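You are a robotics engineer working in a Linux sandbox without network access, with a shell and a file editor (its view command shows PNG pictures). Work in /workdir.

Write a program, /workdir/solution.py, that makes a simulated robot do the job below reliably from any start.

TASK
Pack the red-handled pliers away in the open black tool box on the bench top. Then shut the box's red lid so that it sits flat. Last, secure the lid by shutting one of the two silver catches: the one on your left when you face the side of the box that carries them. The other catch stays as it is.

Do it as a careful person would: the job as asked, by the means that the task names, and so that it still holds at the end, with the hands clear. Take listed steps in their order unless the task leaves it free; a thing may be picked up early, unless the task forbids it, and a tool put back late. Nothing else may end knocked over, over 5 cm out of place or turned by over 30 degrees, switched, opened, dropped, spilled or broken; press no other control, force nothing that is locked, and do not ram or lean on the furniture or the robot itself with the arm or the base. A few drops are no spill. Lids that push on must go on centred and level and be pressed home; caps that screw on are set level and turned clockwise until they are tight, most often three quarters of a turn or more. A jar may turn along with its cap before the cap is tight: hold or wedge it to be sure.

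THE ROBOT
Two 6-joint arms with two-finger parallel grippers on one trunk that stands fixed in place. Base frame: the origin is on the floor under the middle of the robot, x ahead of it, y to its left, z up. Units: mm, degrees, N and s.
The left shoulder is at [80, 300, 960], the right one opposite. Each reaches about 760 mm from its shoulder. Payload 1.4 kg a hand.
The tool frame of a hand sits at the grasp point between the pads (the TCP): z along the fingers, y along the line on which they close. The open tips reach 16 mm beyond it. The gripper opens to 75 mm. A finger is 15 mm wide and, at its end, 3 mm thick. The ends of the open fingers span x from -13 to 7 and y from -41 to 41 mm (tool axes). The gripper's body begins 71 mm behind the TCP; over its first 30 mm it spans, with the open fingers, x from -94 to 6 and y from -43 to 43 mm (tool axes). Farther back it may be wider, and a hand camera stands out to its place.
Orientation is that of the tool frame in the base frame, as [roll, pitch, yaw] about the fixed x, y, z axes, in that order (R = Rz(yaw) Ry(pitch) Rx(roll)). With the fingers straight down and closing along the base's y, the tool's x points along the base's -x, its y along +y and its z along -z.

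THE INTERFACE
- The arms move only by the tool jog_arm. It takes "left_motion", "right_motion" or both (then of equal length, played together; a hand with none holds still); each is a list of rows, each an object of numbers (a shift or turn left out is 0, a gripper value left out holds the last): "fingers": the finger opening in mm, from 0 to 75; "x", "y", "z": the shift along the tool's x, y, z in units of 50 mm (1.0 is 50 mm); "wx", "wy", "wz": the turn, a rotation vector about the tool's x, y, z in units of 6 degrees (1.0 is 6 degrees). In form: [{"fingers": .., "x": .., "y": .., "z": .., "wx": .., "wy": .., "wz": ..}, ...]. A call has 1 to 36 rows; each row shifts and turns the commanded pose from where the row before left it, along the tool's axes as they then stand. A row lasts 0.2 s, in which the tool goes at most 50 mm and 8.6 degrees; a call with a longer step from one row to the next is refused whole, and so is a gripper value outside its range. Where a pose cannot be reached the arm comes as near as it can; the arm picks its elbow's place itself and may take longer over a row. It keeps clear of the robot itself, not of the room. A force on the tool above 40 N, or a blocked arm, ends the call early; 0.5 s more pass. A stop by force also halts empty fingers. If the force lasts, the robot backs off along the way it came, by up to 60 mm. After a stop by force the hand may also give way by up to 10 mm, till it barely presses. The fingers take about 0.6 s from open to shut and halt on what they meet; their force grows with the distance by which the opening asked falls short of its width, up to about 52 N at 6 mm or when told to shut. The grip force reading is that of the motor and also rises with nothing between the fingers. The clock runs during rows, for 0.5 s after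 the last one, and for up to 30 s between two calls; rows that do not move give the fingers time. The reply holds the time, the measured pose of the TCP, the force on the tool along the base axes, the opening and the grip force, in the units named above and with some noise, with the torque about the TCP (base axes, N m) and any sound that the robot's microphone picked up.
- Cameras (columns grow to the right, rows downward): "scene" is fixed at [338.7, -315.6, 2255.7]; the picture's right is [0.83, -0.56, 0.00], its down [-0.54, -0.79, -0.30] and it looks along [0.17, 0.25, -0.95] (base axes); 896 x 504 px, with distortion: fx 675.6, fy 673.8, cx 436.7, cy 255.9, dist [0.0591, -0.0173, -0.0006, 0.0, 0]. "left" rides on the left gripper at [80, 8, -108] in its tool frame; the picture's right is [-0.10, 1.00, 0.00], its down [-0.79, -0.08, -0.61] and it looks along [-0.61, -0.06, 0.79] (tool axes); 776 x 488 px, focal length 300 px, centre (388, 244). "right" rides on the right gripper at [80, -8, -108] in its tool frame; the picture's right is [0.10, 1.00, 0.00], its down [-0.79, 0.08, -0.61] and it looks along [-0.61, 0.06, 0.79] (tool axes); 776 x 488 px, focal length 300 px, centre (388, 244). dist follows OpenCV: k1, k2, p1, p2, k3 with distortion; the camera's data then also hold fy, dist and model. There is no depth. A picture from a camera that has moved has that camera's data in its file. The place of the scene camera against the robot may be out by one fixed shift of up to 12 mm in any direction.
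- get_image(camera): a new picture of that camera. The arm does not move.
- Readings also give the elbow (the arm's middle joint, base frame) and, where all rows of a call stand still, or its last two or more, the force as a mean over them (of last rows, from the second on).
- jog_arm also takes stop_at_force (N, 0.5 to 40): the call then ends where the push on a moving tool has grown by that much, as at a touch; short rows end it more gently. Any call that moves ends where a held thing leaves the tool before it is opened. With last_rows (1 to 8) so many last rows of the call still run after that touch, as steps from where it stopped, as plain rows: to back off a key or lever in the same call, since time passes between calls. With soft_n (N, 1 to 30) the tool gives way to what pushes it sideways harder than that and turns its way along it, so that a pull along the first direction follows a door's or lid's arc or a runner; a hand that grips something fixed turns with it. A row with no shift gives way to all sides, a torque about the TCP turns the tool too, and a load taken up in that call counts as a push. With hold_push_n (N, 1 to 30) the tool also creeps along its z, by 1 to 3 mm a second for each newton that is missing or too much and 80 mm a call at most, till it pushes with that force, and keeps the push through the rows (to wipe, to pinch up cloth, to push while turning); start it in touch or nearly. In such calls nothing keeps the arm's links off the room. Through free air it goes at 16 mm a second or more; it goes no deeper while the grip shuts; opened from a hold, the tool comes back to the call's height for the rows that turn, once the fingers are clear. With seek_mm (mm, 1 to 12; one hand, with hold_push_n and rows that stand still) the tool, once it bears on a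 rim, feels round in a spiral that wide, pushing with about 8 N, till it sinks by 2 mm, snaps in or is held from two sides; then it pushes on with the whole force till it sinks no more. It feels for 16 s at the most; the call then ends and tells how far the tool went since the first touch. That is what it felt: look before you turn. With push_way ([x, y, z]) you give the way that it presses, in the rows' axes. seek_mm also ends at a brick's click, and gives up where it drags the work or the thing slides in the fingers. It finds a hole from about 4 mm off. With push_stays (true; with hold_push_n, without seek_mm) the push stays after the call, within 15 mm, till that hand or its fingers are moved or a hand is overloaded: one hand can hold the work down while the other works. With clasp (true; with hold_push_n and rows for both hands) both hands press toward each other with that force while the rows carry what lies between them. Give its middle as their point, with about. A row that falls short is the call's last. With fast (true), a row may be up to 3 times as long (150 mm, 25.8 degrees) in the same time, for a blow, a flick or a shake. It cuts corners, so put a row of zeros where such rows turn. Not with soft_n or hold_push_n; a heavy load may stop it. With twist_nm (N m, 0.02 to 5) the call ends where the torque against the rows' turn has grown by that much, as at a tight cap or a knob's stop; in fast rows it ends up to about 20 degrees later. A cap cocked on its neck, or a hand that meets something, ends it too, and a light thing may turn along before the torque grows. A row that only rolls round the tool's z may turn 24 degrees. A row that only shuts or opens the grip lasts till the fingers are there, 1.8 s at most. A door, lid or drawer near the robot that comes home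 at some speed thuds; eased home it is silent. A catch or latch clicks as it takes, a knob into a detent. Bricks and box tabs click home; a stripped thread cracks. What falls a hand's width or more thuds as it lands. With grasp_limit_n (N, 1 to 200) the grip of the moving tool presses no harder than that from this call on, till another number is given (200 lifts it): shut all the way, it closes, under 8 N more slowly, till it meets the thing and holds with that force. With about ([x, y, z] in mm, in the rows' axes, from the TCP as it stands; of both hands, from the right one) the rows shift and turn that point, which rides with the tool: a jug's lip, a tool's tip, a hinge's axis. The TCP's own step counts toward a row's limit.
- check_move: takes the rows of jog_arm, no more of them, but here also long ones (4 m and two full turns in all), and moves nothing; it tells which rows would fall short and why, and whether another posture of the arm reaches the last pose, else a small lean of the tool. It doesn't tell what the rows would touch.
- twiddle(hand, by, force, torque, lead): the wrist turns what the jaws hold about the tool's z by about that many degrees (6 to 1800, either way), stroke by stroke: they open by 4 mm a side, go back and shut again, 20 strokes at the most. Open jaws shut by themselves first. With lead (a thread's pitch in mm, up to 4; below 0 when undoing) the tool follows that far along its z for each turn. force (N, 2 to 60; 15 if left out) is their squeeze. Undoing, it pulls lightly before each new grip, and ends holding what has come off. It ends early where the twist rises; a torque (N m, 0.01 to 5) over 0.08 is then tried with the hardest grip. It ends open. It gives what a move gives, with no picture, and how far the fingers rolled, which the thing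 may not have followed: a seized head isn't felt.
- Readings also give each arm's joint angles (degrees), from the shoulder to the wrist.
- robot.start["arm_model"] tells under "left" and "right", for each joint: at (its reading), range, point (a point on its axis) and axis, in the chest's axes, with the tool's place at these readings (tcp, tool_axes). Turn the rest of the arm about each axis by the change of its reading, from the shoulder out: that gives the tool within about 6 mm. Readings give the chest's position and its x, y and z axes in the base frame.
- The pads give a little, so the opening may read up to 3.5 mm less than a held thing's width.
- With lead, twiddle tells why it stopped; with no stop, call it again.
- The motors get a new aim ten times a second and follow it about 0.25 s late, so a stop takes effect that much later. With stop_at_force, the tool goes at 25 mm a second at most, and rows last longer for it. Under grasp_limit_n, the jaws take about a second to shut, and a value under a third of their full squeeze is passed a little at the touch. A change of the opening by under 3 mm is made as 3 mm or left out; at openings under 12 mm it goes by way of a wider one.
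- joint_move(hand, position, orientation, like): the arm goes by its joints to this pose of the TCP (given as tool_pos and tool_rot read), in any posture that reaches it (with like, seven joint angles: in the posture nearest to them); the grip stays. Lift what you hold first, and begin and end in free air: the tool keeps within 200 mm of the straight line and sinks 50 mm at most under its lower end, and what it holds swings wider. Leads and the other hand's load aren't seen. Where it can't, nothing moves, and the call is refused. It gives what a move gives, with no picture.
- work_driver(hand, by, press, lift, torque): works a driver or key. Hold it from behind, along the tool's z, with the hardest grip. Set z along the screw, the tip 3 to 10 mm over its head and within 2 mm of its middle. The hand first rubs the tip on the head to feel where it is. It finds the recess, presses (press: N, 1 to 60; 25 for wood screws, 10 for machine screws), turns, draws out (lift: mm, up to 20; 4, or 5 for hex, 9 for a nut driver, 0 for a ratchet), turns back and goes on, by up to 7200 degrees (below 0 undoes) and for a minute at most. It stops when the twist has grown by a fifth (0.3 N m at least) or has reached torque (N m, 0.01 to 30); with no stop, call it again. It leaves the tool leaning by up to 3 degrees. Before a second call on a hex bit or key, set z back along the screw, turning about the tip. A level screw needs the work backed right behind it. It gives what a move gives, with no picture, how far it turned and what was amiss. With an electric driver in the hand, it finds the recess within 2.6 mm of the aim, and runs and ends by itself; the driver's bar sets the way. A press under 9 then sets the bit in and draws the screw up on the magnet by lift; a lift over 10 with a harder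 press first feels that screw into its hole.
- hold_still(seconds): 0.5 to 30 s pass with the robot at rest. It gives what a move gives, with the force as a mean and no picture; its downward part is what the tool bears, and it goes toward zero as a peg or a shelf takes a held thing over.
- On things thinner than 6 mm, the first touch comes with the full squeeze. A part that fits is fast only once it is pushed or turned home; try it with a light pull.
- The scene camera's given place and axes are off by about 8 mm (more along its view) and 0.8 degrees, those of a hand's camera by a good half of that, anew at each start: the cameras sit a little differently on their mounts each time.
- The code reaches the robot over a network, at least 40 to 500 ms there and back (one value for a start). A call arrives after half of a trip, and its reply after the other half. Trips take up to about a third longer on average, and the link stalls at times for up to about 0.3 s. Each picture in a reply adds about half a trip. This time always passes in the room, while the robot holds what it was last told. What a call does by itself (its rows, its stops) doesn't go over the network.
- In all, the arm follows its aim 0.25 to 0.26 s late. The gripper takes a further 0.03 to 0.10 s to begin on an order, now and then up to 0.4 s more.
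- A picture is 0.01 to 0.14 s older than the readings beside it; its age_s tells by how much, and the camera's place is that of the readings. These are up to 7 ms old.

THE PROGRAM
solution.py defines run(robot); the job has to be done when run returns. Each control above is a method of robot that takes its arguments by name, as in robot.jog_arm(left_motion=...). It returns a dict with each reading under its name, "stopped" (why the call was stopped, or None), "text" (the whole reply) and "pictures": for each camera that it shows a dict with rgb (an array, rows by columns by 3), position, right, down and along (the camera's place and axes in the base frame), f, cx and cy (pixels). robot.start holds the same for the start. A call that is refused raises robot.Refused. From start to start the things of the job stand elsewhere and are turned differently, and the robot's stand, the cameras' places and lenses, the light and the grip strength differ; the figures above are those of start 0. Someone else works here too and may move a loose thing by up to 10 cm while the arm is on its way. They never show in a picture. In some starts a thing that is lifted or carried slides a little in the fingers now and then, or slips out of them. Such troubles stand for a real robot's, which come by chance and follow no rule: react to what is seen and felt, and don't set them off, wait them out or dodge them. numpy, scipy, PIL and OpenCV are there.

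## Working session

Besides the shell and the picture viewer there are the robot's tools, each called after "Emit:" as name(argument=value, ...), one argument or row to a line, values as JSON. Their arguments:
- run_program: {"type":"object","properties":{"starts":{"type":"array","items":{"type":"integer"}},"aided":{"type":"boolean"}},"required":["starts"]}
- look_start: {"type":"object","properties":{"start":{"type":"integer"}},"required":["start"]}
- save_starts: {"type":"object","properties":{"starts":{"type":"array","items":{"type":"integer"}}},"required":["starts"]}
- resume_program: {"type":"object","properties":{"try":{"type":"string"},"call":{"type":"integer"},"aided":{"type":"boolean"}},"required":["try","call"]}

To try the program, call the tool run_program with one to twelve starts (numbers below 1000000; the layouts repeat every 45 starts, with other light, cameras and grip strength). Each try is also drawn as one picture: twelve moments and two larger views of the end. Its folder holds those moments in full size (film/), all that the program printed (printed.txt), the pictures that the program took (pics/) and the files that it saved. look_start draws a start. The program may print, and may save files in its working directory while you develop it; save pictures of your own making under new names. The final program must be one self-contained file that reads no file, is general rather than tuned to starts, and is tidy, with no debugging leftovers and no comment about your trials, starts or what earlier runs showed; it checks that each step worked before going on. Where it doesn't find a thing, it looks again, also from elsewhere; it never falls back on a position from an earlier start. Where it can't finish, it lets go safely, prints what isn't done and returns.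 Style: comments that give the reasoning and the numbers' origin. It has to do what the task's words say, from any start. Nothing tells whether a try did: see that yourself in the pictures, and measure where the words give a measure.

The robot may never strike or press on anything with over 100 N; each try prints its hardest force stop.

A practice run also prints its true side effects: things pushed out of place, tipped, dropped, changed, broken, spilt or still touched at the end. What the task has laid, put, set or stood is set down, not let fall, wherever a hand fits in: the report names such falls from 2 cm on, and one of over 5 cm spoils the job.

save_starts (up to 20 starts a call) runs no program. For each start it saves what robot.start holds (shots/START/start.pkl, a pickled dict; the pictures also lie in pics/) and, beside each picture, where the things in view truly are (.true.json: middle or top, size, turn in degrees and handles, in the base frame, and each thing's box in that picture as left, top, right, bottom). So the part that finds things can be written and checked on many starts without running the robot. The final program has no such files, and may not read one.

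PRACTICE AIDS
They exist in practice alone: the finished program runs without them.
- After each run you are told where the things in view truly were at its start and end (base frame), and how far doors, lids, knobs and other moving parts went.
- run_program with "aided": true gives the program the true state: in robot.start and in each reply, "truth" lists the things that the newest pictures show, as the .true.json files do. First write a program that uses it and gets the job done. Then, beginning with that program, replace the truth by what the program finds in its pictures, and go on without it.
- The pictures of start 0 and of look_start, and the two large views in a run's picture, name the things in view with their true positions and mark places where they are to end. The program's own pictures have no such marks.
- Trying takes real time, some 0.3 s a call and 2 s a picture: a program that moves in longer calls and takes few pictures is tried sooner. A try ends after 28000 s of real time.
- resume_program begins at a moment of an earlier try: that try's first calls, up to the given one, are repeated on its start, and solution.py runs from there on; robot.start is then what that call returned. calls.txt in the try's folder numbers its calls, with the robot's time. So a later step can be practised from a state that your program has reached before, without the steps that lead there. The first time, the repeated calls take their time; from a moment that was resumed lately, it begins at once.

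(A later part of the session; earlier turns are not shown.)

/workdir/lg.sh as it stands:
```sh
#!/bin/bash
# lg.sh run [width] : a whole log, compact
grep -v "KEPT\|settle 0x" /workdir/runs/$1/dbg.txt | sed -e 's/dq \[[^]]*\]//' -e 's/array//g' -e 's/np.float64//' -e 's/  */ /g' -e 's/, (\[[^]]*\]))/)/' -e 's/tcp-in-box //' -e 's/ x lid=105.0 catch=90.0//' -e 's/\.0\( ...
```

```bash
cd /workdir && cat src/6_pliers.py
```

```text
# ---------------------------------------------------------------- picking up the pliers

PAD = shift(-2, 0, 9)       # where the pads meet the pliers while the fingertips stand on the bench
BEARING = np.array([0, 0, -2.5])    # N; it takes the soft arm some 20 mm farther down, if nothing is there
HANDLES, JAWS = -32.0, 49.0         # where the pliers' sides run parallel, as near to their centre of mass as may be
ENOUGH_ROOM = 12.0          # twice the error with which a hand is placed
# A grasp is (x, heading, tilt, lean): the fingers close across the pliers at x, and slant along them by tilt.
# Between these places the pliers taper and slip out. A sideways lean gains reach, but lifts one fingertip.
GRASPS = np.array([(x, heading, tilt, lean) for x, most in ((HANDLES - 14, 4), (HANDLES + 6, 4), (JAWS, 10))
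                   for heading, tilt, lean in itertools.product((0, 180), (0, 12, 24, 32, 38, 43), (0, -most, most))], float)


def grasp(x, heading, tilt, lean=0.0):
    """The tool in the pliers' frame."""
    return shift(x) @ turn('x', lean) @ turn('z', heading) @ turn('y', -tilt) @ DOWN @ inverse(PAD)


def grasp_opening(x, spread):
    return np.minimum(pliers_width(x, spread) + 26, OPEN)


def hover(tool):
    """The fingertips some 25 mm above anything flat, and a little drawn back, which saves reach."""
    return shift(z=26) @ tool @ shift(z=-16)


def touch_down(arms, hand, tool):
    """From just above, until the fingertips or their load bear lightly on what is under them."""
    arms.line(hand, tool, 8)
    arms.follow(hand, [arms.angles(hand)], 8, BEARING - PLIERS_WEIGHT * arms.holds(hand))


def rate_grasps(arms, pliers, spread, cost):
    """The room that each of GRASPS leaves, and its merit. One with a high cost is only a last resort."""
    x, _, tilt, lean = GRASPS.T
    tool, spread = pliers[..., None, :, :] @ grasp(*GRASPS.T), np.asarray(spread)[..., None]
    arm, opening, blocks = arms.arm('right'), grasp_opening(x, spread), room_blocks(arms.box) + arms.box_blocks()
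    rooms = [2.5 * (opening - pliers_width(x, spread)) - 25]
    for pose in (tool, hover(tool)):
        q, room = arm.reach(pose)
        balls = arm.balls(q, OPEN)
        rooms += [room, clearance(balls, blocks), 8 + clearance(balls, bench_block(14), BEYOND_FINGERS)]
    tips = least(*[arms.free_room((tool @ shift(0, side * (opening / 2 + 2), 9))[..., :3, 3]) for side in (-1, 1)])
    room = least(*rooms, 3 + np.maximum(tips, 0), np.maximum(30 - 3 * cost, 4))
    return room, np.minimum(room, 24) - 0.5 * cost - 0.08 * np.abs(tilt - 38) - 0.4 * np.abs(lean)


def still_there(arms):
    """A last close look. It refines the pliers' place, unless someone has moved them altogether."""
    before = pliers_balls(arms.pliers, arms.spread)[0]
    return arms.find_pliers(arms.look('right')) and length(pliers_balls(arms.pliers, arms.spread)[0] - before).max() < 22


def pick_up(arms, plan):
    arms.grip('right', grasp_opening(plan[0], arms.spread))
    arms.travel('right', hover(arms.pliers @ grasp(*plan)))
    if not still_there(arms):
        return False
    tool = arms.pliers @ grasp(*plan)
    arms.place('right', hover(tool), 2.5)
    touch_down(arms, 'right', tool)
    if abs(arms.grip('right', 0) - pliers_width(plan[0])) < 6:
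        arms.load['right'], arms.spread = inverse(grasp(*plan[:3])), 0.0
    else:
        arms.grip('right', grasp_opening(plan[0], arms.spread))
    arms.line('right', hover(tool))
    return arms.holds('right')


# ---------------------------------------------------------------- drawing the pliers within reach
# Far off, the hand can only close crosswise to the arm. Pliers that lie otherwise, or are hemmed in,
# are first swung round with the shut fingertips. A push from outside also shuts their handles.

SWINGS = np.array(list(itertools.product((-1, 1), (-66, -46, -22, 8, 36, 60), (20, 40, 65, 95))), float)    # side, x, mm
POSTURES = np.array(list(itertools.product((0, -25, 18, 35), (0, 25, 40, 48, 53, 57), (0, -45, 45, -65, 65, -90, 90))), float)


def swung(pliers, swing, share):
    """The pliers after this share of a push square on their side. A thing that slides on a table turns about the
    point r^2 / d beyond its centre of mass, where d is the push's lever and r its support's radius."""
    side, x, distance = np.moveaxis(swing, -1, 0)
    centre = PLIERS_CENTRE - 52 ** 2 / (x - PLIERS_CENTRE)
    return pliers @ shift(centre) @ turn('z', -side * np.degrees(share * distance / (x - centre))) @ shift(-centre)


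def hook(pliers, spread, swing, posture, share):
    """The tool at this share of a swing; at 0 it is still clear of the pliers."""
    (side, x, _), (veer, tilt, roll) = np.moveaxis(swing, -1, 0), np.moveaxis(posture, -1, 0)
    start, now = pliers @ shift(x), swung(pliers, swing, share)
    heading = Arm('right').bearing(start[..., :3, 3]) + veer
    # Fingers that slant across the pliers meet them before their tips do.
    fingers = pointing(np.zeros(3), heading, tilt)[..., :3, 2]
    slant = np.maximum(side * (fingers * now[..., :3, 1]).sum(-1) / -fingers[..., 2], 0)
    aside = pliers_width(x) / 2 + 4 + 10 * slant if share else pliers_width(x, spread) / 2 + 13 + 6 * slant
    return pointing((now @ shift(x, side * aside, TIP_RADIUS - PLIERS_HEIGHT))[..., :3, 3], heading, tilt, roll) @ inverse(TIP)


def plan_swing(arms, cost, merit_now):
    """The swing that leaves the best grasp, or comes nearest to one, and shoves the pliers against nothing. None if none helps."""
    arm, blocks, rooms = arms.arm('right'), room_blocks(arms.box) + arms.box_blocks(), []
    tools = [hook(arms.pliers, arms.spread, SWINGS[:, None], POSTURES, share) for share in (0, 0.5, 1)]
    for tool in tools + [hover(tools[0])]:
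        q, room = arm.reach(tool)
        balls = arm.balls(q, 0)
        rooms += [room, clearance(balls, blocks), 8 + clearance(balls, bench_block(16), BEYOND_FINGERS)]
    room = least(*rooms)
    landing = arms.free_room((tools[0] @ TIP)[..., :3, 3])
    ease = 4 * np.minimum(room - 16, 0) + 3 * np.minimum(landing - 12, 0) - np.abs(POSTURES) @ (0.03, 0.05, 0.01)

    poses = np.stack([swung(arms.pliers, SWINGS, share) for share in np.linspace(0, 1, 7)])
    centres, radii = pliers_balls(poses)
    intrusion = np.maximum(0, -least((arms.free_room(centres) - radii - 3).min(-1), poses[..., 0, 3] - BENCH_EDGE - 45,
                                     clearance((centres, radii), solid_box(arms.box)) - 12))
    merit = rate_grasps(arms, poses[-1], arms.spread * (SWINGS[:, 1] > 0), cost)[1].max(-1)
    gain = merit - 6 * np.sqrt(np.maximum(ENOUGH_ROOM - merit, 0)) - 0.8 * np.minimum(merit, 0)
    value = (gain - 3 * (intrusion.max(0) - intrusion[0]) - 0.04 * SWINGS[:, 2])[:, None] + ease
    value[(room < 4) | (merit < merit_now + 3)[:, None]] = -np.inf
    swing, posture = np.unravel_index(value.argmax(), value.shape)
    return (SWINGS[swing], POSTURES[posture]) if np.isfinite(value.max()) else None


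def nudge(arms, plan):
    def tool(share):
        return hook(arms.pliers, arms.spread, *plan, share)

    arms.grip('right', 0)
    arms.travel('right', hover(tool(0)))
    arms.settle('right', hover(tool(0)), 3)
    touch_down(arms, 'right', tool(0))
    level = shift(z=(arms.tool('right') - tool(0))[2, 3].clip(-6, 6))
    stroke = np.stack([level @ tool(share) for share in np.linspace(0.1, 1, 10)])
    drag = 1.8 * unit((stroke[-1] - stroke[0])[:3, 3])      # N; the friction would keep the soft arm 15 mm behind
    arms.follow('right', arms.arm('right').joints(stroke), 8, drag + BEARING)
    arms.follow('right', [arms.angles('right')], 8)
    arms.line('right', hover(arms.tool('right')))
    after = swung(arms.pliers, plan[0], 1)
    arms.belief = arms.belief.reset(PLIERS, (*after[:2, 3], np.degrees(np.arctan2(after[1, 0], after[0, 0]))), (15, 15, 10))


# ---------------------------------------------------------------- laying the pliers down

def box_floor(arms):
    return arms.box @ shift(z=BOX_FLOOR)


def plan_lay(arms, hand, load, spot):
    """Joint angles at which this hand has the pliers lying near a spot, and the room that they leave."""
    arm, blocks, level = arms.arm(hand), room_blocks(arms.box) + arms.box_blocks(), spot[2, 3]
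    opening = grasp_opening(inverse(load)[0, 3], 0) - 8

    def lowered(plan):
        x, y, veer, tilt, roll = np.moveaxis(plan, -1, 0)
        place = (spot @ shift(x, y))[..., :3, 3]
        tool = pointing(place, arm.bearing(place) + veer, tilt, roll)
        tips = carry(tool, [(0, side * (opening / 2 - 7), 11) for side in (-1, 1)]), TIP_RADIUS
        lowest = least(*[(centres[..., 2] - radii).min(-1) for centres, radii in (pliers_balls(tool @ load), tips)])
        return shift(z=level - lowest) @ tool

    def rate(plan):
        tool = lowered(plan)
        q, room = arm.reach(tool)
        balls = arm.balls(q, opening, load)
        room = least(room + 2, clearance(balls, blocks), 12 + clearance(balls, bench_block(level - BENCH), BEYOND_FINGERS), 24)
        # One end may touch first. Their middle then has this far to sink; 20 mm would count as a fall.
        sink = (tool @ load @ shift(PLIERS_CENTRE))[..., 2, 3] - level - PLIERS_HEIGHT
        return room - 0.2 * sink - 2 * np.maximum(sink - 16, 0)

    plan, room = maximise(rate, (-70, -50, -35, 30, -60), (30, 50, 35, 62, 60), 250, 12)
    return arm.joints(lowered(plan)), room


def turned(load, angle):
    """The pliers' pose in the tool's frame, after they have swung between the pads by this angle."""
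    return PAD @ turn('y', angle) @ inverse(PAD) @ load


def see_swing(arms, hand):
    """Whether the pliers have swung round in the fingers, and if so their new pose there, from that hand's own camera.

    It sees them end-on as long as they sit as they were taken, but broadside when they hang."""
    view, load = arms.picture(hand, [hand]), arms.load[hand]
    camera = arms.mount[hand] @ displacement(arms.belief.x[MOUNT[hand]])

    def match(angle):
        def place(d):       # the pads leave them free to turn and to slide lengthwise, and little else
            slid = turned(load, angle + 9 * d[..., 0]) @ shift(14 * d[..., 1], 1.5 * d[..., 2], 3 * d[..., 3])
            return inverse(camera) @ PAD @ turn('x', 4 * d[..., 4]) @ turn('z', 4 * d[..., 5]) @ inverse(PAD) @ slid

        return Match(view, pliers_outline, place, lambda d, points: points, 6, 3, [])

    best = max((match(side * angle) for angle in range(20, 121, 20) for side in (-1, 1)), key=lambda m: m.quality)
    if best.quality < 6 + 2 * match(0).quality:
        return False
    arms.load[hand] = camera @ best.place(best.d)
    return True


def plan_landing(arms, hand, spot):
    """A path of joint angles from the pliers' first touch until they lie near a spot, and the room that it leaves.

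    Pliers that hang are stood on their low end, and the hand then goes round that end till they lie flat."""
    arm, load, blocks = arms.arm(hand), arms.load[hand], room_blocks(arms.box) + arms.box_blocks()
    bottom, room = plan_lay(arms, hand, load, spot)
    plans, shares = [(bottom[None], room)], np.linspace(1, 0.15, 6)
    end = shift(80 * np.sign(PLIERS_CENTRE - inverse(load)[0, 3]))
    x, _, z = (load @ end - load)[:3, 3]
    slant = np.degrees(np.arctan2(z, -x)) % 360     # 45 with that end ahead of the hand, 220 with it under the camera
    for swing in (slant - 45, slant - 220) if 55 < slant < 200 and room < ENOUGH_ROOM else ():
        flat = turned(load, -swing)
        bottom, room = plan_lay(arms, hand, flat, spot)
        last, loads = arm.tool(bottom) @ flat, turned(flat, swing * shares)
        rest = np.r_[(last @ end)[:2, 3], spot[2, 3] + PLIERS_HEIGHT]

        def arc(plan):          # the hand may pitch meanwhile, and the end may skid out by so many mm
            tools = arm.tool(bottom) @ turn('y', plan[..., :1] * shares)
            place = rest - (plan[..., 1:] * shares)[..., None] * unit((last @ end - last)[:3, 3])
            return shift(*np.moveaxis(place - (tools @ loads @ end)[..., :3, 3], -1, 0)) @ tools

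        def rate(plan):
            q, reach = arm.reach(arc(plan))
            balls = arm.balls(q, arms.opening(hand), loads)
            rooms = least(reach + 2, clearance(balls, blocks), 12 + clearance(balls, bench_block(spot[2, 3] - BENCH), BEYOND_FINGERS))
            steep = np.sign(swing) * (swing + plan[:, 0])
            return least(rooms.min(-1), room, 16, 2 * steep, 2 * (88 - steep)) - steep * (0.12 + 0.0005 * plan[:, 1])

        plan, merit = maximise(rate, (-50, 0), (50, 80), 60)
        plans.append((np.vstack([arm.joints(arc(plan)), bottom]), merit))
    return max(plans, key=lambda plan: plan[1])


def plan_descent(arms, hand, bottom):
    """A path of joint angles from high above the box's rim down toward the angles bottom."""
    blocks, t = room_blocks(arms.box) + arms.box_blocks(), np.linspace(1, 0.06, 11)[:, None]
    wanted = np.minimum(clearance(arms.balls(hand, bottom), blocks) - 2 + 25 * t[:, 0], 28)

    def score(top):
        q = bottom + t * (top[:, None] - bottom)
        balls = arms.balls(hand, q)
        rising = clearance(balls, bench_block(BOX_FLOOR)) + 5 - 110 * t[:, 0]
        on_the_way = least(clearance(balls, blocks) - wanted, rising, arms.over_bench(hand, q) - 25).min(-1)
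        above = least(clearance(arms.balls(hand, top), solid_box(arms.box)) - 30, joint_room(top) - 25, 2 * (top[:, 2] - 32))
        step = difference(arms.arm(hand).tool(bottom), arms.arm(hand).tool(top))
        effort = 0.03 * length(step[:, :3]) + 0.15 * length(step[:, 3:])
        return least(on_the_way, above, 0) + 0.2 * np.minimum(arms.over_box(hand, top) - 10, 0) - effort

    top, _ = maximise(score, bottom - (15, 60, 15, 60, 25, 25), bottom + (15, 0, 50, 30, 25, 25), 150, 12)
    return bottom + t * (top - bottom)


def lay_down(arms, hand, spot):
    """Set the pliers down near a spot, unless a look shows that this has to be planned anew.

    False if the hand was held up on its way down and does not see why."""
    landing = plan_landing(arms, hand, spot)[0]
    box, tools = arms.box, arms.arm(hand).tool(np.vstack([plan_descent(arms, hand, landing[0]), landing]))
    arms.travel(hand, tools[0], 25)
    if not arms.holds(hand) or see_swing(arms, hand) or not arms.box_stayed(hand):
        return True
    tools = arms.box @ inverse(box) @ tools
    path, opening = arms.arm(hand).joints(tools), min(arms.opening(hand) + 18, OPEN)
    arms.place(hand, tools[0], 4)
    for stage in np.array_split(np.arange(1, len(path) - 1), len(path) // 2 - 1):
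        arms.follow(hand, path[stage], 12)
        if not arms.holds(hand) or arms.distance(hand, tools[stage[-1]]) > 45:      # something bears it with 5 N
            break
    if arms.holds(hand) and arms.distance(hand, tools[-1]) < 70:
        touch_down(arms, hand, tools[-1])
        # In a slack grip the pliers turn and sink till they lie flat, however they have slid on the way.
        arms.grip(hand, 0, 2)
        arms.line(hand, tools[-1], 8, BEARING / 2 - PLIERS_WEIGHT)
        if arms.distance(hand, tools[-1]) < 25:
            arms.load[hand] = None
        arms.grip(hand, 0 if arms.holds(hand) else opening)
    reached = min(length(path - arms.angles(hand)).argmin(), len(path) - 2)
    arms.follow(hand, path[reached::-1], 12)
    return not arms.holds(hand) or see_swing(arms, hand)


def put_back(arms, hand):
    """To start over or to give up: onto the bench in front of the catches, which both arms reach."""
    for _ in range(4):
        lay_down(arms, hand, shift(620, arms.box[1, 3] - 270, BENCH))
        if not arms.holds(hand):
            return
    raise Trouble('the hand does not get down far enough to let go')


# ---------------------------------------------------------------- from hand to hand
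# The pliers lie within the right arm's reach only, but often only the left arm reaches the box's floor.

def plan_handover(arms, load):
    """For pliers that sit so in the right hand: the room that a hand-over leaves, there and in the box;
    the right tool's pose; the face of the pliers that the left hand comes from, and its grasp."""
    left, right, held = arms.arm('left'), arms.arm('right'), inverse(load)
    blocks, plans = bench_block(20) + room_blocks(arms.box) + arms.box_blocks() + solid_box(arms.box), []
    for face in (0, 180):       # the hands meet in a V on the same face, or side by side on opposite faces
        taking = grasp(JAWS if held[0, 3] < 0 else HANDLES, face + 180 * (held[0, 0] < 2 * held[0, 2]), 40) @ shift(z=4)

        def score(q):
            giver = right.tool(q)
            taker, rooms = giver @ load @ turn('x', face) @ taking, [(giver @ load)[:, 0, 3] - BENCH_EDGE - 25]
            for giver_back, taker_back in ((0, 70), (0, 0), (60, 0)):
                right_q, right_room = right.reach(giver @ shift(z=-giver_back))
                left_q, left_room = left.reach(taker @ shift(z=-taker_back))
                balls = right.balls(right_q, OPEN, load if taker_back else None), left.balls(left_q, OPEN)
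                rooms += [gap(*balls), least(right_room, left_room, clearance(balls[0], blocks), clearance(balls[1], blocks)) - 10]
            return least(*rooms, 30) - 0.02 * (giver[:, 2, 3] - 1050)

        q, room = maximise(score, (-60, -10, 30, -80, 10, -110), (10, 80, 140, 80, 170, 110), 120, 12)
        in_box = plan_lay(arms, 'left', inverse(taking), box_floor(arms))[1]
        plans.append((min(room - 4, in_box), right.tool(q), face, taking))
    return max(plans, key=lambda plan: plan[0] - plan[2] / 90)


def see_load(arms):
    """The left camera measures how the pliers sit in the right hand, since they may have slid."""
    view, q, load = arms.picture('left', ['left']), arms.read_angles('right'), arms.load['right']
    tries = [arms.match_pliers(view, arms.belief, lambda x: tool_pose('right', q, x) @ load, slack, 0.0)
             for slack in ((3, 4), (8, 8), (14, 14))]
    match, belief = first_of_the_best(tries)
    if match.found < 40 or match.share < 0.5:       # the fingers hide part of them
        return False
    arms.belief = belief
    arms.load['right'] = inverse(arms.tool('right')) @ view.pose_for(belief.x) @ match.place(match.d)
    return True


def hand_over(arms, giver, face, taking):
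    """Pass the pliers to the left hand, which first has a look square at that face of them."""
    def pliers():
        return arms.tool('right') @ arms.load['right'] @ turn('x', face)

    arms.grip('left', OPEN)
    arms.travel('right', giver, 25)
    for eye in ((taking[0, 3], 0, 220), (0, 0, 260), (taking[0, 3], 0, 200)):
        if arms.holds('right'):
            arms.face('left', *carry(pliers(), [(0, 0, 0), eye]))
        if not arms.holds('right') or see_swing(arms, 'right'):
            arms.park('left')
            return
        if not see_load(arms):
            continue
        if arms.arm('left').reach(pliers() @ taking)[1] < -5:
            break
        arms.travel('left', pliers() @ taking @ shift(z=-70))
        if not arms.holds('right'):
            return
        tool = pliers() @ taking
        arms.place('left', tool @ shift(z=-35), 3)
        arms.line('left', tool, 8)
        if abs(arms.grip('left', 0) - pliers_width(taking[0, 3])) < 6:
            arms.load = {'left': inverse(taking), 'right': None}
            for hand in SIDE:       # the weight passes from one soft arm to the other
                arms.follow(hand, [arms.angles(hand)], 8)
            arms.grip('right', OPEN)
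            arms.line('right', arms.tool('right') @ shift(z=-60))
            arms.park('right')
            return
        arms.grip('left', OPEN)
        arms.line('left', tool @ shift(z=-70))
    arms.park('left')
    put_back(arms, 'right')     # they sit badly in that hand, so it takes them afresh


# ---------------------------------------------------------------- packing the pliers

def see_on_bench(arms):
    """Find the pliers with the right hand's camera: where they were, where the scene camera has them, or anywhere within reach."""
    def look_at(place):
        eye = (shift(*place) @ turn('z', Arm('right').bearing(place)) @ shift(-130, 0, 240))[:3, 3]
        return arms.find_pliers(arms.view_from('right', place, eye))

    arms.park('left')
    if arms.pliers_known and look_at(arms.pliers[:3, 3]):
        return True
    if arms.find_pliers(arms.survey()) and look_at(arms.pliers[:3, 3]):
        return True
    return any(look_at(np.array([660, y, BENCH])) and look_at(arms.pliers[:3, 3]) for y in (-500, -300, -100))


def see_in_box(arms, hand):
    for eye in ((-200, -20, 360), (-120, -60, 400)):
        if arms.find_pliers(arms.view_from(hand, *carry(arms.box, [(-20, 0, 0), eye])), inside=True):
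            return True
    return arms.find_pliers(arms.survey(), inside=True)


def rate_lays(arms):
    """How much room each of GRASPS would cost in the box, whichever hand then lays the pliers there."""
    rooms, plenty = np.zeros(len(GRASPS)), ENOUGH_ROOM + 4
    for x, heading in np.unique(GRASPS[:, :2], axis=0):
        by_left = plan_handover(arms, inverse(grasp(x, heading, 38)))[0]
        for tilt in np.unique(GRASPS[:, 2]):
            by_right = by_left if by_left > plenty else plan_lay(arms, 'right', inverse(grasp(x, heading, tilt)), box_floor(arms))[1]
            rooms[(GRASPS[:, :3] == (x, heading, tilt)).all(1)] = min(max(by_left, by_right), plenty)
    return rooms.max() - rooms


def take_pliers(arms):
    """Get the pliers into the right hand. False if they are nowhere on the bench."""
    cost, failures = rate_lays(arms), np.zeros(len(GRASPS))
    for _ in range(12):
        if not see_on_bench(arms):
            return False
        room, merit = rate_grasps(arms, arms.pliers, arms.spread, cost + 2.5 * failures)
        swing = plan_swing(arms, cost, merit.max()) if room.max() < ENOUGH_ROOM else None
        if swing:
            nudge(arms, swing)
            failures[:] = 0
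        elif room.max() < 3:
            raise Trouble('the pliers lie where the hand cannot get at them')
        elif pick_up(arms, GRASPS[merit.argmax()]):
            return True
        else:
            failures += (GRASPS[:, :2] == GRASPS[merit.argmax(), :2]).all(1)
    raise Trouble('the hand gets no hold on the pliers')


def pack_pliers(arms):
    for _ in range(12):
        if not any(map(arms.holds, SIDE)) and not take_pliers(arms):
            if see_in_box(arms, 'right'):       # they may have slipped out right over it
                return
            raise Trouble('the pliers were not found')
        hand = next(filter(arms.holds, SIDE))
        room, left_room = plan_landing(arms, hand, box_floor(arms))[1], -np.inf
        if hand == 'right' and room < ENOUGH_ROOM:
            left_room, *handover = plan_handover(arms, arms.load[hand])
        if left_room > max(room + 2, 0):
            hand_over(arms, *handover)
        elif room < 0 or not lay_down(arms, hand, box_floor(arms)):
            put_back(arms, hand)
        elif not arms.holds(hand) and see_in_box(arms, hand):
            arms.park('right')
            return
    raise Trouble('the pliers did not get into the box')
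```

Emit:
run_program(
  starts=[15,3,2,14],
  aided=true,
)

```text
start 15: the program ran to its end; ended at 122 s after 44 calls; force stops 0; side effects: pliers was dropped, not set down; pliers was let fall 18 cm into its place; picture: runs/046_start15/film.png
truly, at the start (base frame, mm): pliers middle [670.0, -211.0, 868.0], turned -120.0 degrees; tool box top [710.0, -2.0, 863.0], turned 0.0 degrees; tool box lid middle [710.0, 173.0, 1078.0], turned to 105.0 degrees (shut 0.0, open 105.0); tool box left catch middle [598.0, -145.0, 939.0], turned to 90.0 degrees (shut 0.0, open 90.0); rubber mallet middle [650.0, 450.0, 889.0], turned -80.0 degrees; oily hose clamp middle [680.0, -476.0, 866.0], turned 0.0 degrees; oily hose clamp middle [680.0, -606.0, 866.0], turned 0.0 degrees; tool box middle [710.0, -2.0, 921.0], turned 0.0 degrees
truly, at the end (base frame, mm): pliers middle [643.0, 8.0, 872.0], turned -148.0 degrees; tool box top [710.0, -2.0, 863.0], turned 0.0 degrees; tool box lid middle [710.0, 173.0, 1078.0], turned to 105.0 degrees (shut 0.0, open 105.0); tool box left catch middle [598.0, -145.0, 939.0], turned to 90.0 degrees (shut 0.0, open 90.0); rubber mallet middle [650.0, 450.0, 889.0], turned -80.0 degrees
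truly, parts that move: tool box lid turns from 0 (shut) to 105 (open) degrees: 105 at the start, 105 to 105 on the way, 105 at the end; tool box left catch turns from 0 (shut) to 90 (open) degrees: 90 at the start, 90 to 90 on the way, 90 at the end; tool box right catch turns from 0 (shut) to 90 (open) degrees: 90 at the start, 90 to 90 on the way, 90 at the end

start 3: the program ran to its end; ended at 272 s after 106 calls; force stops 0; side effects: none; picture: runs/046_start3/film.png
truly, at the start (base frame, mm): pliers middle [578.0, -325.0, 868.0], turned 29.0 degrees; tool box top [668.0, 122.0, 863.0], turned -12.0 degrees; tool box lid middle [704.0, 294.0, 1078.0], turned to 105.0 degrees (shut 0.0, open 105.0); tool box left catch middle [529.0, 5.0, 939.0], turned to 90.0 degrees (shut 0.0, open 90.0); oily hose clamp middle [630.0, -476.0, 866.0], turned 0.0 degrees; rubber mallet middle [600.0, 450.0, 889.0], turned -80.0 degrees; oily hose clamp middle [630.0, -606.0, 866.0], turned 0.0 degrees; tool box middle [668.0, 122.0, 921.0], turned -12.0 degrees; tool box right catch middle [748.0, -41.0, 939.0], turned to 90.0 degrees (shut 0.0, open 90.0)
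truly, at the end (base frame, mm): pliers middle [697.0, 113.0, 872.0], turned 152.0 degrees; tool box top [668.0, 122.0, 863.0], turned -12.0 degrees; tool box lid middle [704.0, 294.0, 1078.0], turned to 105.0 degrees (shut 0.0, open 105.0); tool box left catch middle [529.0, 5.0, 939.0], turned to 90.0 degrees (shut 0.0, open 90.0); rubber mallet middle [600.0, 450.0, 889.0], turned -80.0 degrees; oily hose clamp middle [630.0, -476.0, 866.0], turned 0.0 degrees
truly, parts that move: tool box lid turns from 0 (shut) to 105 (open) degrees: 105 at the start, 105 to 105 on the way, 105 at the end; tool box left catch turns from 0 (shut) to 90 (open) degrees: 90 at the start, 90 to 90 on the way, 90 at the end; tool box right catch turns from 0 (shut) to 90 (open) degrees: 90 at the start, 90 to 90 on the way, 90 at the end; ultrasonic bath timer knob turns from 0 (shut) to 270 (open) degrees: 0 at the start, 0 to 0 on the way, 0 at the end; ultrasonic bath power button slides from 0 (shut) to 2 (open) mm: -0 at the start, -0 to -0 on the way, -0 at the end

start 2: the program ran to its end; ended at 141 s after 55 calls; force stops 0; side effects: pliers was dropped, not set down; pliers was let fall 21 cm into its place; picture: runs/046_start2/film.png
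truly, at the start (base frame, mm): pliers middle [691.0, -287.0, 868.0], turned -6.0 degrees; tool box top [692.0, -43.0, 863.0], turned 10.0 degrees; tool box lid middle [663.0, 130.0, 1078.0], turned to 105.0 degrees (shut 0.0, open 105.0); tool box left catch middle [605.0, -203.0, 939.0], turned to 90.0 degrees (shut 0.0, open 90.0); rubber mallet middle [650.0, 350.0, 889.0], turned -80.0 degrees; tool box middle [692.0, -43.0, 921.0], turned 10.0 degrees; oily hose clamp middle [680.0, -576.0, 866.0], turned 0.0 degrees; vice screw bar middle [465.0, 700.0, 906.0], turned to -0.0 degrees (shut 0.0, open 200.0); vice jaw middle [540.0, 700.0, 930.0], slid to -0.0 (shut 0.0, open 80.0)
truly, at the end (base frame, mm): pliers middle [632.0, -34.0, 872.0], turned 60.0 degrees; tool box top [692.0, -43.0, 863.0], turned 10.0 degrees; tool box lid middle [663.0, 130.0, 1078.0], turned to 105.0 degrees (shut 0.0, open 105.0); tool box left catch middle [605.0, -203.0, 939.0], turned to 90.0 degrees (shut 0.0, open 90.0); rubber mallet middle [650.0, 350.0, 889.0], turned -80.0 degrees; vice screw bar middle [465.0, 700.0, 906.0], turned to -0.0 degrees (shut 0.0, open 200.0)
truly, parts that move: tool box lid turns from 0 (shut) to 105 (open) degrees: 105 at the start, 105 to 105 on the way, 105 at the end; tool box left catch turns from 0 (shut) to 90 (open) degrees: 90 at the start, 90 to 90 on the way, 90 at the end; vice screw bar turns from 0 (shut) to 200 (open) degrees: -0 at the start, -0 to -0 on the way, -0 at the end; vice jaw slides from 0 (shut) to 80 (open) mm: -0 at the start, -0 to -0 on the way, -0 at the end; tool box right catch turns from 0 (shut) to 90 (open) degrees: 90 at the start, 90 to 90 on the way, 90 at the end

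start 14: the program ran to its end; ended at 179 s after 71 calls; force stops 0; side effects: pliers was dropped, not set down; pliers was let fall 19 cm into its place; picture: runs/046_start14/film.png
truly, at the start (base frame, mm): pliers middle [585.0, -245.0, 868.0], turned -61.0 degrees; tool box top [723.0, 64.0, 863.0], turned 2.0 degrees; tool box lid middle [717.0, 239.0, 1078.0], turned to 105.0 degrees (shut 0.0, open 105.0); tool box left catch middle [616.0, -82.0, 939.0], turned to 90.0 degrees (shut 0.0, open 90.0); rubber mallet middle [650.0, 500.0, 889.0], turned -80.0 degrees; oily hose clamp middle [680.0, -426.0, 866.0], turned 0.0 degrees; oily hose clamp middle [680.0, -556.0, 866.0], turned 0.0 degrees; tool box middle [723.0, 64.0, 921.0], turned 2.0 degrees
truly, at the end (base frame, mm): pliers middle [734.0, 42.0, 872.0], turned 53.0 degrees; tool box top [723.0, 64.0, 863.0], turned 2.0 degrees; tool box lid middle [718.0, 239.0, 1078.0], turned to 105.0 degrees (shut 0.0, open 105.0); tool box left catch middle [616.0, -83.0, 939.0], turned to 90.0 degrees (shut 0.0, open 90.0); rubber mallet middle [650.0, 500.0, 889.0], turned -80.0 degrees
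truly, parts that move: tool box lid turns from 0 (shut) to 105 (open) degrees: 105 at the start, 105 to 105 on the way, 105 at the end; tool box left catch turns from 0 (shut) to 90 (open) degrees: 90 at the start, 90 to 90 on the way, 90 at the end; tool box right catch turns from 0 (shut) to 90 (open) degrees: 90 at the start, 90 to 90 on the way, 90 at the end
```

```bash
cd /workdir && ./lg.sh 046_start15 | tail -30; echo; ./lg.sh 046_start3 | tail -80
```

```text
 #22 pliers True (76, 92) tries 8 [ 667.9 -228.4 238.7] 0 [([670, -211, 868], -120)]
 #23 t=66 r to [ 611.2 -275.6 993.2] err [ 1.2 -1.5 2.5] F [-7.6, 0.5, -2.6] w 75 
 #24 look right True (26, 33) tries 1 box [707.9 -10.5 -0.7] moved [-1.2 -0.4 -1.2] [-0.3 0.2 0.2 3.5 1.4 -2.4] [ 5.7 0.
 #24 pliers True (78, 92) tries 1 [ 671.7 -223.9 238.8] 0 [([670, -211, 868], -120)]
== pick_up #24 [ 49. 180. 38. 10.]
 #25 grip right ((50.015037584746935),) {} -> 50 0.0
 #26 t=76 r to [ 634.8 -278.7 912.2] err [-1.7 -1.5 1.7] F [-9.2, -0.5, -1.4] w 50 
 #27 look right True (58, 67) tries 1 box [707.2 -10.8 -0.7] moved [2.9 0.6 1.3] [-0.3 0.1 0.1 3.5 1.5 -2.3] [ 7.1 0.9 -
 #27 pliers True (69, 92) tries 17 [ 671. -222.9 238.9] 0 [([670, -211, 868], -120)]
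 #28 t=81 r to [ 634.2 -277.8 912.2] err [-0.5 -1.7 -5.6] F [6.7, 0, 0.4] w 50 
 #29 settle 1x err [-0.4 -0.7 -1. ]
 #30 t=85 r to [ 641.2 -270.4 873.8] err [ 0.9 -0.9 8.8] F [-0.8, -0.9, 1.8] w 50 
 #31 t=87 r to [ 642.1 -271.4 882.6] err [ 0.1 -0.7 -0.2] F [2.6, 0.3, 2.6] w 50 ('push', [0, 0, -2])
 #32 grip right (0,) {} -> 24.1 52.4
 #33 t=92 r to [ 634.2 -277.8 912.2] err [-0.8 -0. -1.1] F [8.6, -0.1, -2.6] w 24.1 
 #34 truth pliers@[663, -214, 895]/-120.0/2 ol box@[710, -2, 921]/0.0/0
 plan_landing right 21.8 points 1 steep 5 tilt [55, 55]
== lay_down #34 right 
 plan_landing right 21.8 points 1 steep 5 tilt [55, 55]
 #35 t=100 r to [ 680.5 16.3 1138.1] err [-2.8 -1.4 -3.2] F [-7.3, -3.9, -4.5] w 24.1 
 #36 ['right'] STOP/TEXT stopped in row 3 (right hand): the held thing left the tool []
 #36 grip right (0, 2) {} -> 0 0.1
 #38 grip right (0,) {} -> 0 0.1
 #39 truth pliers@[643, 8, 872]/-148.0/179 ol box@[710, -2, 921]/0.0/0
 #40 truth pliers@[643, 8, 872]/-148.0/179 ol box@[710, -2, 921]/0.0/0
 #41 fix_aim right True
 #42 t=114 r to [ 529.3 -11.1 1088.7] err [-0.2 0.5 0.5] F [4.4, 2.7, 1.3] w 0 
 #43 look right True (42, 45) tries 1 box [707.1 -10.7 -0.8] moved [-0. -0.8 -0.1] [-0.3 0.1 0.1 3.7 1.5 -2.4] [ 7.3 0.6
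 #43 pliers True (73, 92) tries 8 [ 642.3 0.8 -149.2] 0 [([643, 8, 872], -148)]
 #44 t=122 r to [ 270. -340. 1010.] err [-1.6 1. 0.2] F [3.3, 0, 2.6] w 0 

 #36 fix_aim right True
 #37 t=99 r to [ 587.3 -158.6 973.2] err [ 0.1 -0. 2.1] F [-0.1, -0.8, 2.1] w 0 
 #38 truth pliers@[683, -221, 868]/90.0/1 ol box@[668, 122, 921]/-12.0/0
 #39 t=111 r to [ 496.7 -359.3 992.7] err [-0.1 0.9 -1.2] F [3, -1.8, -0.3] w 0 
 #40 look right False (0, 0) tries 1 box [665. 129.8 -11.2] moved [0. 0. 0.] [-0.6 0.2 -0.1 -0.2 -3. -1.3] [-0.1 -1.8 2.
 #40 pliers True (55, 55) tries 9 [ 660.1 -219.7 90. ] 0 [([683, -221, 868], 90)]
== nudge #40 [ -1. -66. 65.] [ 0. 40. -45.]
 #41 grip right (0,) {} -> 0 40.7
 #42 t=122 r to [ 687.6 -286. 911.7] err [-0.5 0.2 1.5] F [-15.9, -2.2, -2.9] w 0 
 #43 t=125 r to [ 697.8 -285.8 873.4] err [ 0.9 -0.3 4.9] F [-6.2, -0.4, 0.4] w 0 
 #44 t=127 r to [ 698.8 -286.1 878.3] err [ 2. 0.6 -3. ] F [-1.1, -1.2, 2.3] w 0 ('push', [0, 0, -2])
 #45 t=131 r to [ 623.1 -288.1 875.3] err [ 3. -1.5 -0.5] F [7.8, 0, 2.3] w 0 ('push', [-2, -0, -2])
 #46 t=133 r to [ 626.1 -289.6 874.8] err [ 0.8 -0.8 0.8] F [1, -0.3, -0.9] w 0 
 #47 t=135 r to [ 616.4 -290.6 913.6] err [-1.7 -1. -6.9] F [-0.2, -0.3, -2.8] w 0 
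 #48 truth pliers@[668, -232, 868]/42.0/1 ol box@[668, 122, 921]/-12.0/0
 #49 t=141 r to [ 545.3 -176.6 985.8] err [ 0.1 -1.1 1.3] F [0.1, -1.6, 2] w 0 
 #50 look right True (53, 75) tries 1 box [660.3 128.1 -11.3] moved [3.3 1.9 3. ] [-0.7 0.1 -0.1 -0.4 -2.5 -1.3] [-4.6 -
 #50 pliers True (84, 92) tries 1 [ 656.2 -219.2 42.6] 1 [([668, -232, 868], 42)]
== pick_up #50 [-46. 0. 38. 0.]
 #51 grip right ((75),) {} -> 74.8 0.0
 #52 t=150 r to [ 609.8 -261.8 912.5] err [-1.6 -0.5 1.2] F [-0.4, 0.2, 1.3] w 74.8 
 #53 look right True (59, 62) tries 1 box [658.3 128.5 -11.3] moved [-0.4 -0.2 -0.2] [-0.6 0.1 -0.1 -0.3 -2.6 -1.2] [-6.
 #53 pliers True (78, 92) tries 1 [ 656.7 -220.3 42.8] 1 [([668, -232, 868], 42)]
 #54 t=152 r to [ 610.5 -263. 912.5] err [-1.2 -1. 1. ] F [-6.7, 0.4, -0.7] w 74.8 
 #55 t=155 r to [ 617.7 -256.3 873.9] err [-0.1 -1.8 3.5] F [-2.6, -0.9, 2.5] w 74.8 
 #56 t=157 r to [ 617.6 -258.1 877.4] err [-0.3 -0.5 -0.4] F [2.8, -1, 6.4] w 74.8 ('push', [0, 0, -2])
 #57 grip right (0,) {} -> 54.2 52.8
 #58 t=161 r to [ 610.5 -263. 912.5] err [-2.1 -0.7 -8.9] F [0.4, 0.2, -3.7] w 54.2 
 #59 truth pliers@[658, -234, 891]/42.0/1 ol box@[668, 122, 921]/-12.0/0
 plan_landing right 0.5 points 1 steep 8 tilt [45, 45]
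== hand_over #59 0 
 #60 grip left (75,) {} -> 75 0.1
 #61 t=170 r to [ 590.9 -197.3 978.4] err [ 0.6 -1.8 -4.3] F [4.4, 0.6, -1.8] w 54.2 
 #62 fix_aim left True
 #63 t=175 l to [ 478.6 -92.5 1069.8] err [-0.6 0.7 -0.3] F [-6.1, 7.4, -4.6] w 75 
 #64 grip right (0, 2) {} -> 55 6.1
 #66 grip right (0,) {} -> 54.2 49.4
 #67 truth pliers@[613, -152, 990]/82.0/65 ol box@[668, 122, 921]/-12.0/0
 #68 see_swing right False best 29 78 as is 28 77 moved [ 0. 0. -0. 0. -0. 0.]
 #69 see_load True 62 92 [62, 56, 57] moved [ 0.5 0.3 -0.4 0.2 -0.2 0.2] pliers at [ 604.2 -147.2 987.1]
 #70 truth pliers@[613, -152, 990]/82.0/65 ol box@[668, 122, 921]/-12.0/0
 #71 t=189 l to [ 566.3 -53.7 1039.3] err [-0.2 0.1 2.9] F [-2.9, 1.3, 0] w 75 
 #72 t=191 l to [ 587.2 -74.8 1021.3] err [-0.1 1.7 1.2] F [-6.4, 5.3, -1.6] w 75 
 #73 t=193 l to [ 608.5 -96. 1003.3] err [-0.1 1.5 1.4] F [-6.3, 5.3, -0.7] w 75 
 #74 grip left (0,) {} -> 22.8 52.8
 #75 t=197 l to [ 608.2 -94.4 1004.3] err [ 1. -0.7 1.4] F [-1, 1.4, -2.1] w 22.8 
 #76 t=200 r to [ 591.7 -198.6 975.5] err [-0.2 -0.4 -0.9] F [1.2, 0.2, -0.5] w 54.2 
 #77 grip right (75,) {} -> 75 0.0
 #78 t=205 r to [ 543.5 -234. 984.1] err [0.5 0.4 0.1] F [2.8, 0.6, -2.2] w 75 
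 #79 t=210 r to [ 270. -340. 1010.] err [-0.2 0.3 -0.6] F [-0.1, 1.5, -1.8] w 75 
 #80 truth pliers@[613, -153, 990]/82.0/65 ol box@[668, 122, 921]/-12.0/0
 plan_landing left 23.4 points 1 steep 0 tilt [40, 40]
== lay_down #80 left 
 plan_landing left 23.4 points 1 steep 0 tilt [40, 40]
 #81 t=217 l to [ 625.9 133. 1134.9] err [-3.2 -0. 1. ] F [-5.7, 0.4, -4.8] w 22.8 
 #82 grip left (0, 2) {} -> 23.5 5.0
 #84 grip left (0,) {} -> 22.8 48.4
 #85 truth pliers@[680, 112, 1141]/155.0/15 ol box@[668, 122, 921]/-12.0/0
 #86 see_swing left False best 2 29 as is 0 0 moved [ 0. 0. -0. -0. 0. -0.]
 #87 look left True (65, 66) tries 1 box [658.5 128.7 -11.3] moved [-2.3 -0.5 -3.8] [ 0.2 -0.3 -0.3 -3.6 1.5 -1. ] [-31.
 #88 t=226 l to [ 626.1 133.1 1134.9] err [ 0.1 0. -7.1] F [-4.4, 1.1, -5.6] w 22.8 
 #89 settle 1x err [-0.7 0.6 1. ]
 #90 t=231 l to [ 636.8 131.9 1086.8] err [-5.5 1.2 0.8] F [-4.8, 2.2, -2.5] w 22.8 
 #91 t=233 l to [ 643.7 131.7 1038.2] err [-5.5 0.8 8.4] F [-3.7, 0.3, -1] w 22.8 
 #92 t=236 l to [646.8 132.5 989.2] err [-4.5 0.6 -3.7] F [-5.7, 0.3, -2.7] w 22.8 
 #93 t=238 l to [646.2 134.3 940.3] err [-1.7 -0.6 0.5] F [-4.3, 0.9, -2.4] w 22.8 
 #94 t=240 l to [641.9 137. 891.8] err [-3.1 -0.2 1.9] F [-13.4, 2, -4.1] w 22.8 
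 #95 t=242 l to [639.7 138.1 876.4] err [ 3.2 -2.1 13.3] F [-1.1, 0.1, 0] w 22.8 
 #96 t=245 l to [642.9 136. 889.8] err [-0.7 0. -1.9] F [-6.1, -0.1, -0.1] w 22.8 ('push', [0, 0, -4])
 #97 grip left (0, 2) {} -> 23.5 6.1
 #98 t=248 l to [639.7 138.1 876.4] err [ 0.6 -0.8 5.4] F [-3.5, 1.4, 1.2] w 23.5 ('push', [0, 0, -3])
 #99 grip left (40.8,) {} -> 40.5 0.0
 #100 t=256 l to [ 626.1 133.1 1134.9] err [ 1.7 1.7 11.3] F [2.2, -0.3, 0.3] w 40.5 
 #101 truth pliers@[697, 113, 872]/152.0/1 ol box@[668, 122, 921]/-12.0/0
 #102 t=261 l to [ 487. 157.7 1111.8] err [-0.1 -0. -4.2] F [2.8, -1.7, 0.9] w 40.5 
 #103 look left True (117, 121) tries 1 box [658.2 128.9 -11.3] moved [3.9 0.3 1.2] [ 0.2 -0.3 -0.3 -4.1 1.8 -1.3] [-29.
 #103 pliers True (69, 92) tries 16 [684.5 112.7 153.7] 0 [([697, 113, 872], 152)]
 #104 t=266 l to [ 490.5 157.5 1108.7] err [-2.1 0.1 -3.4] F [-0.5, 0.3, -1.6] w 40.5 
 #105 t=268 l to [ 467.3 169.5 1151.4] err [ 3.3 -0.9 -1.3] F [1.3, -0.4, 0.9] w 40.5 
 #106 t=272 l to [ 270. 340. 1010.] err [1.3 0.2 0.3] F [3.2, -0.1, 1.3] w 40.5 
```

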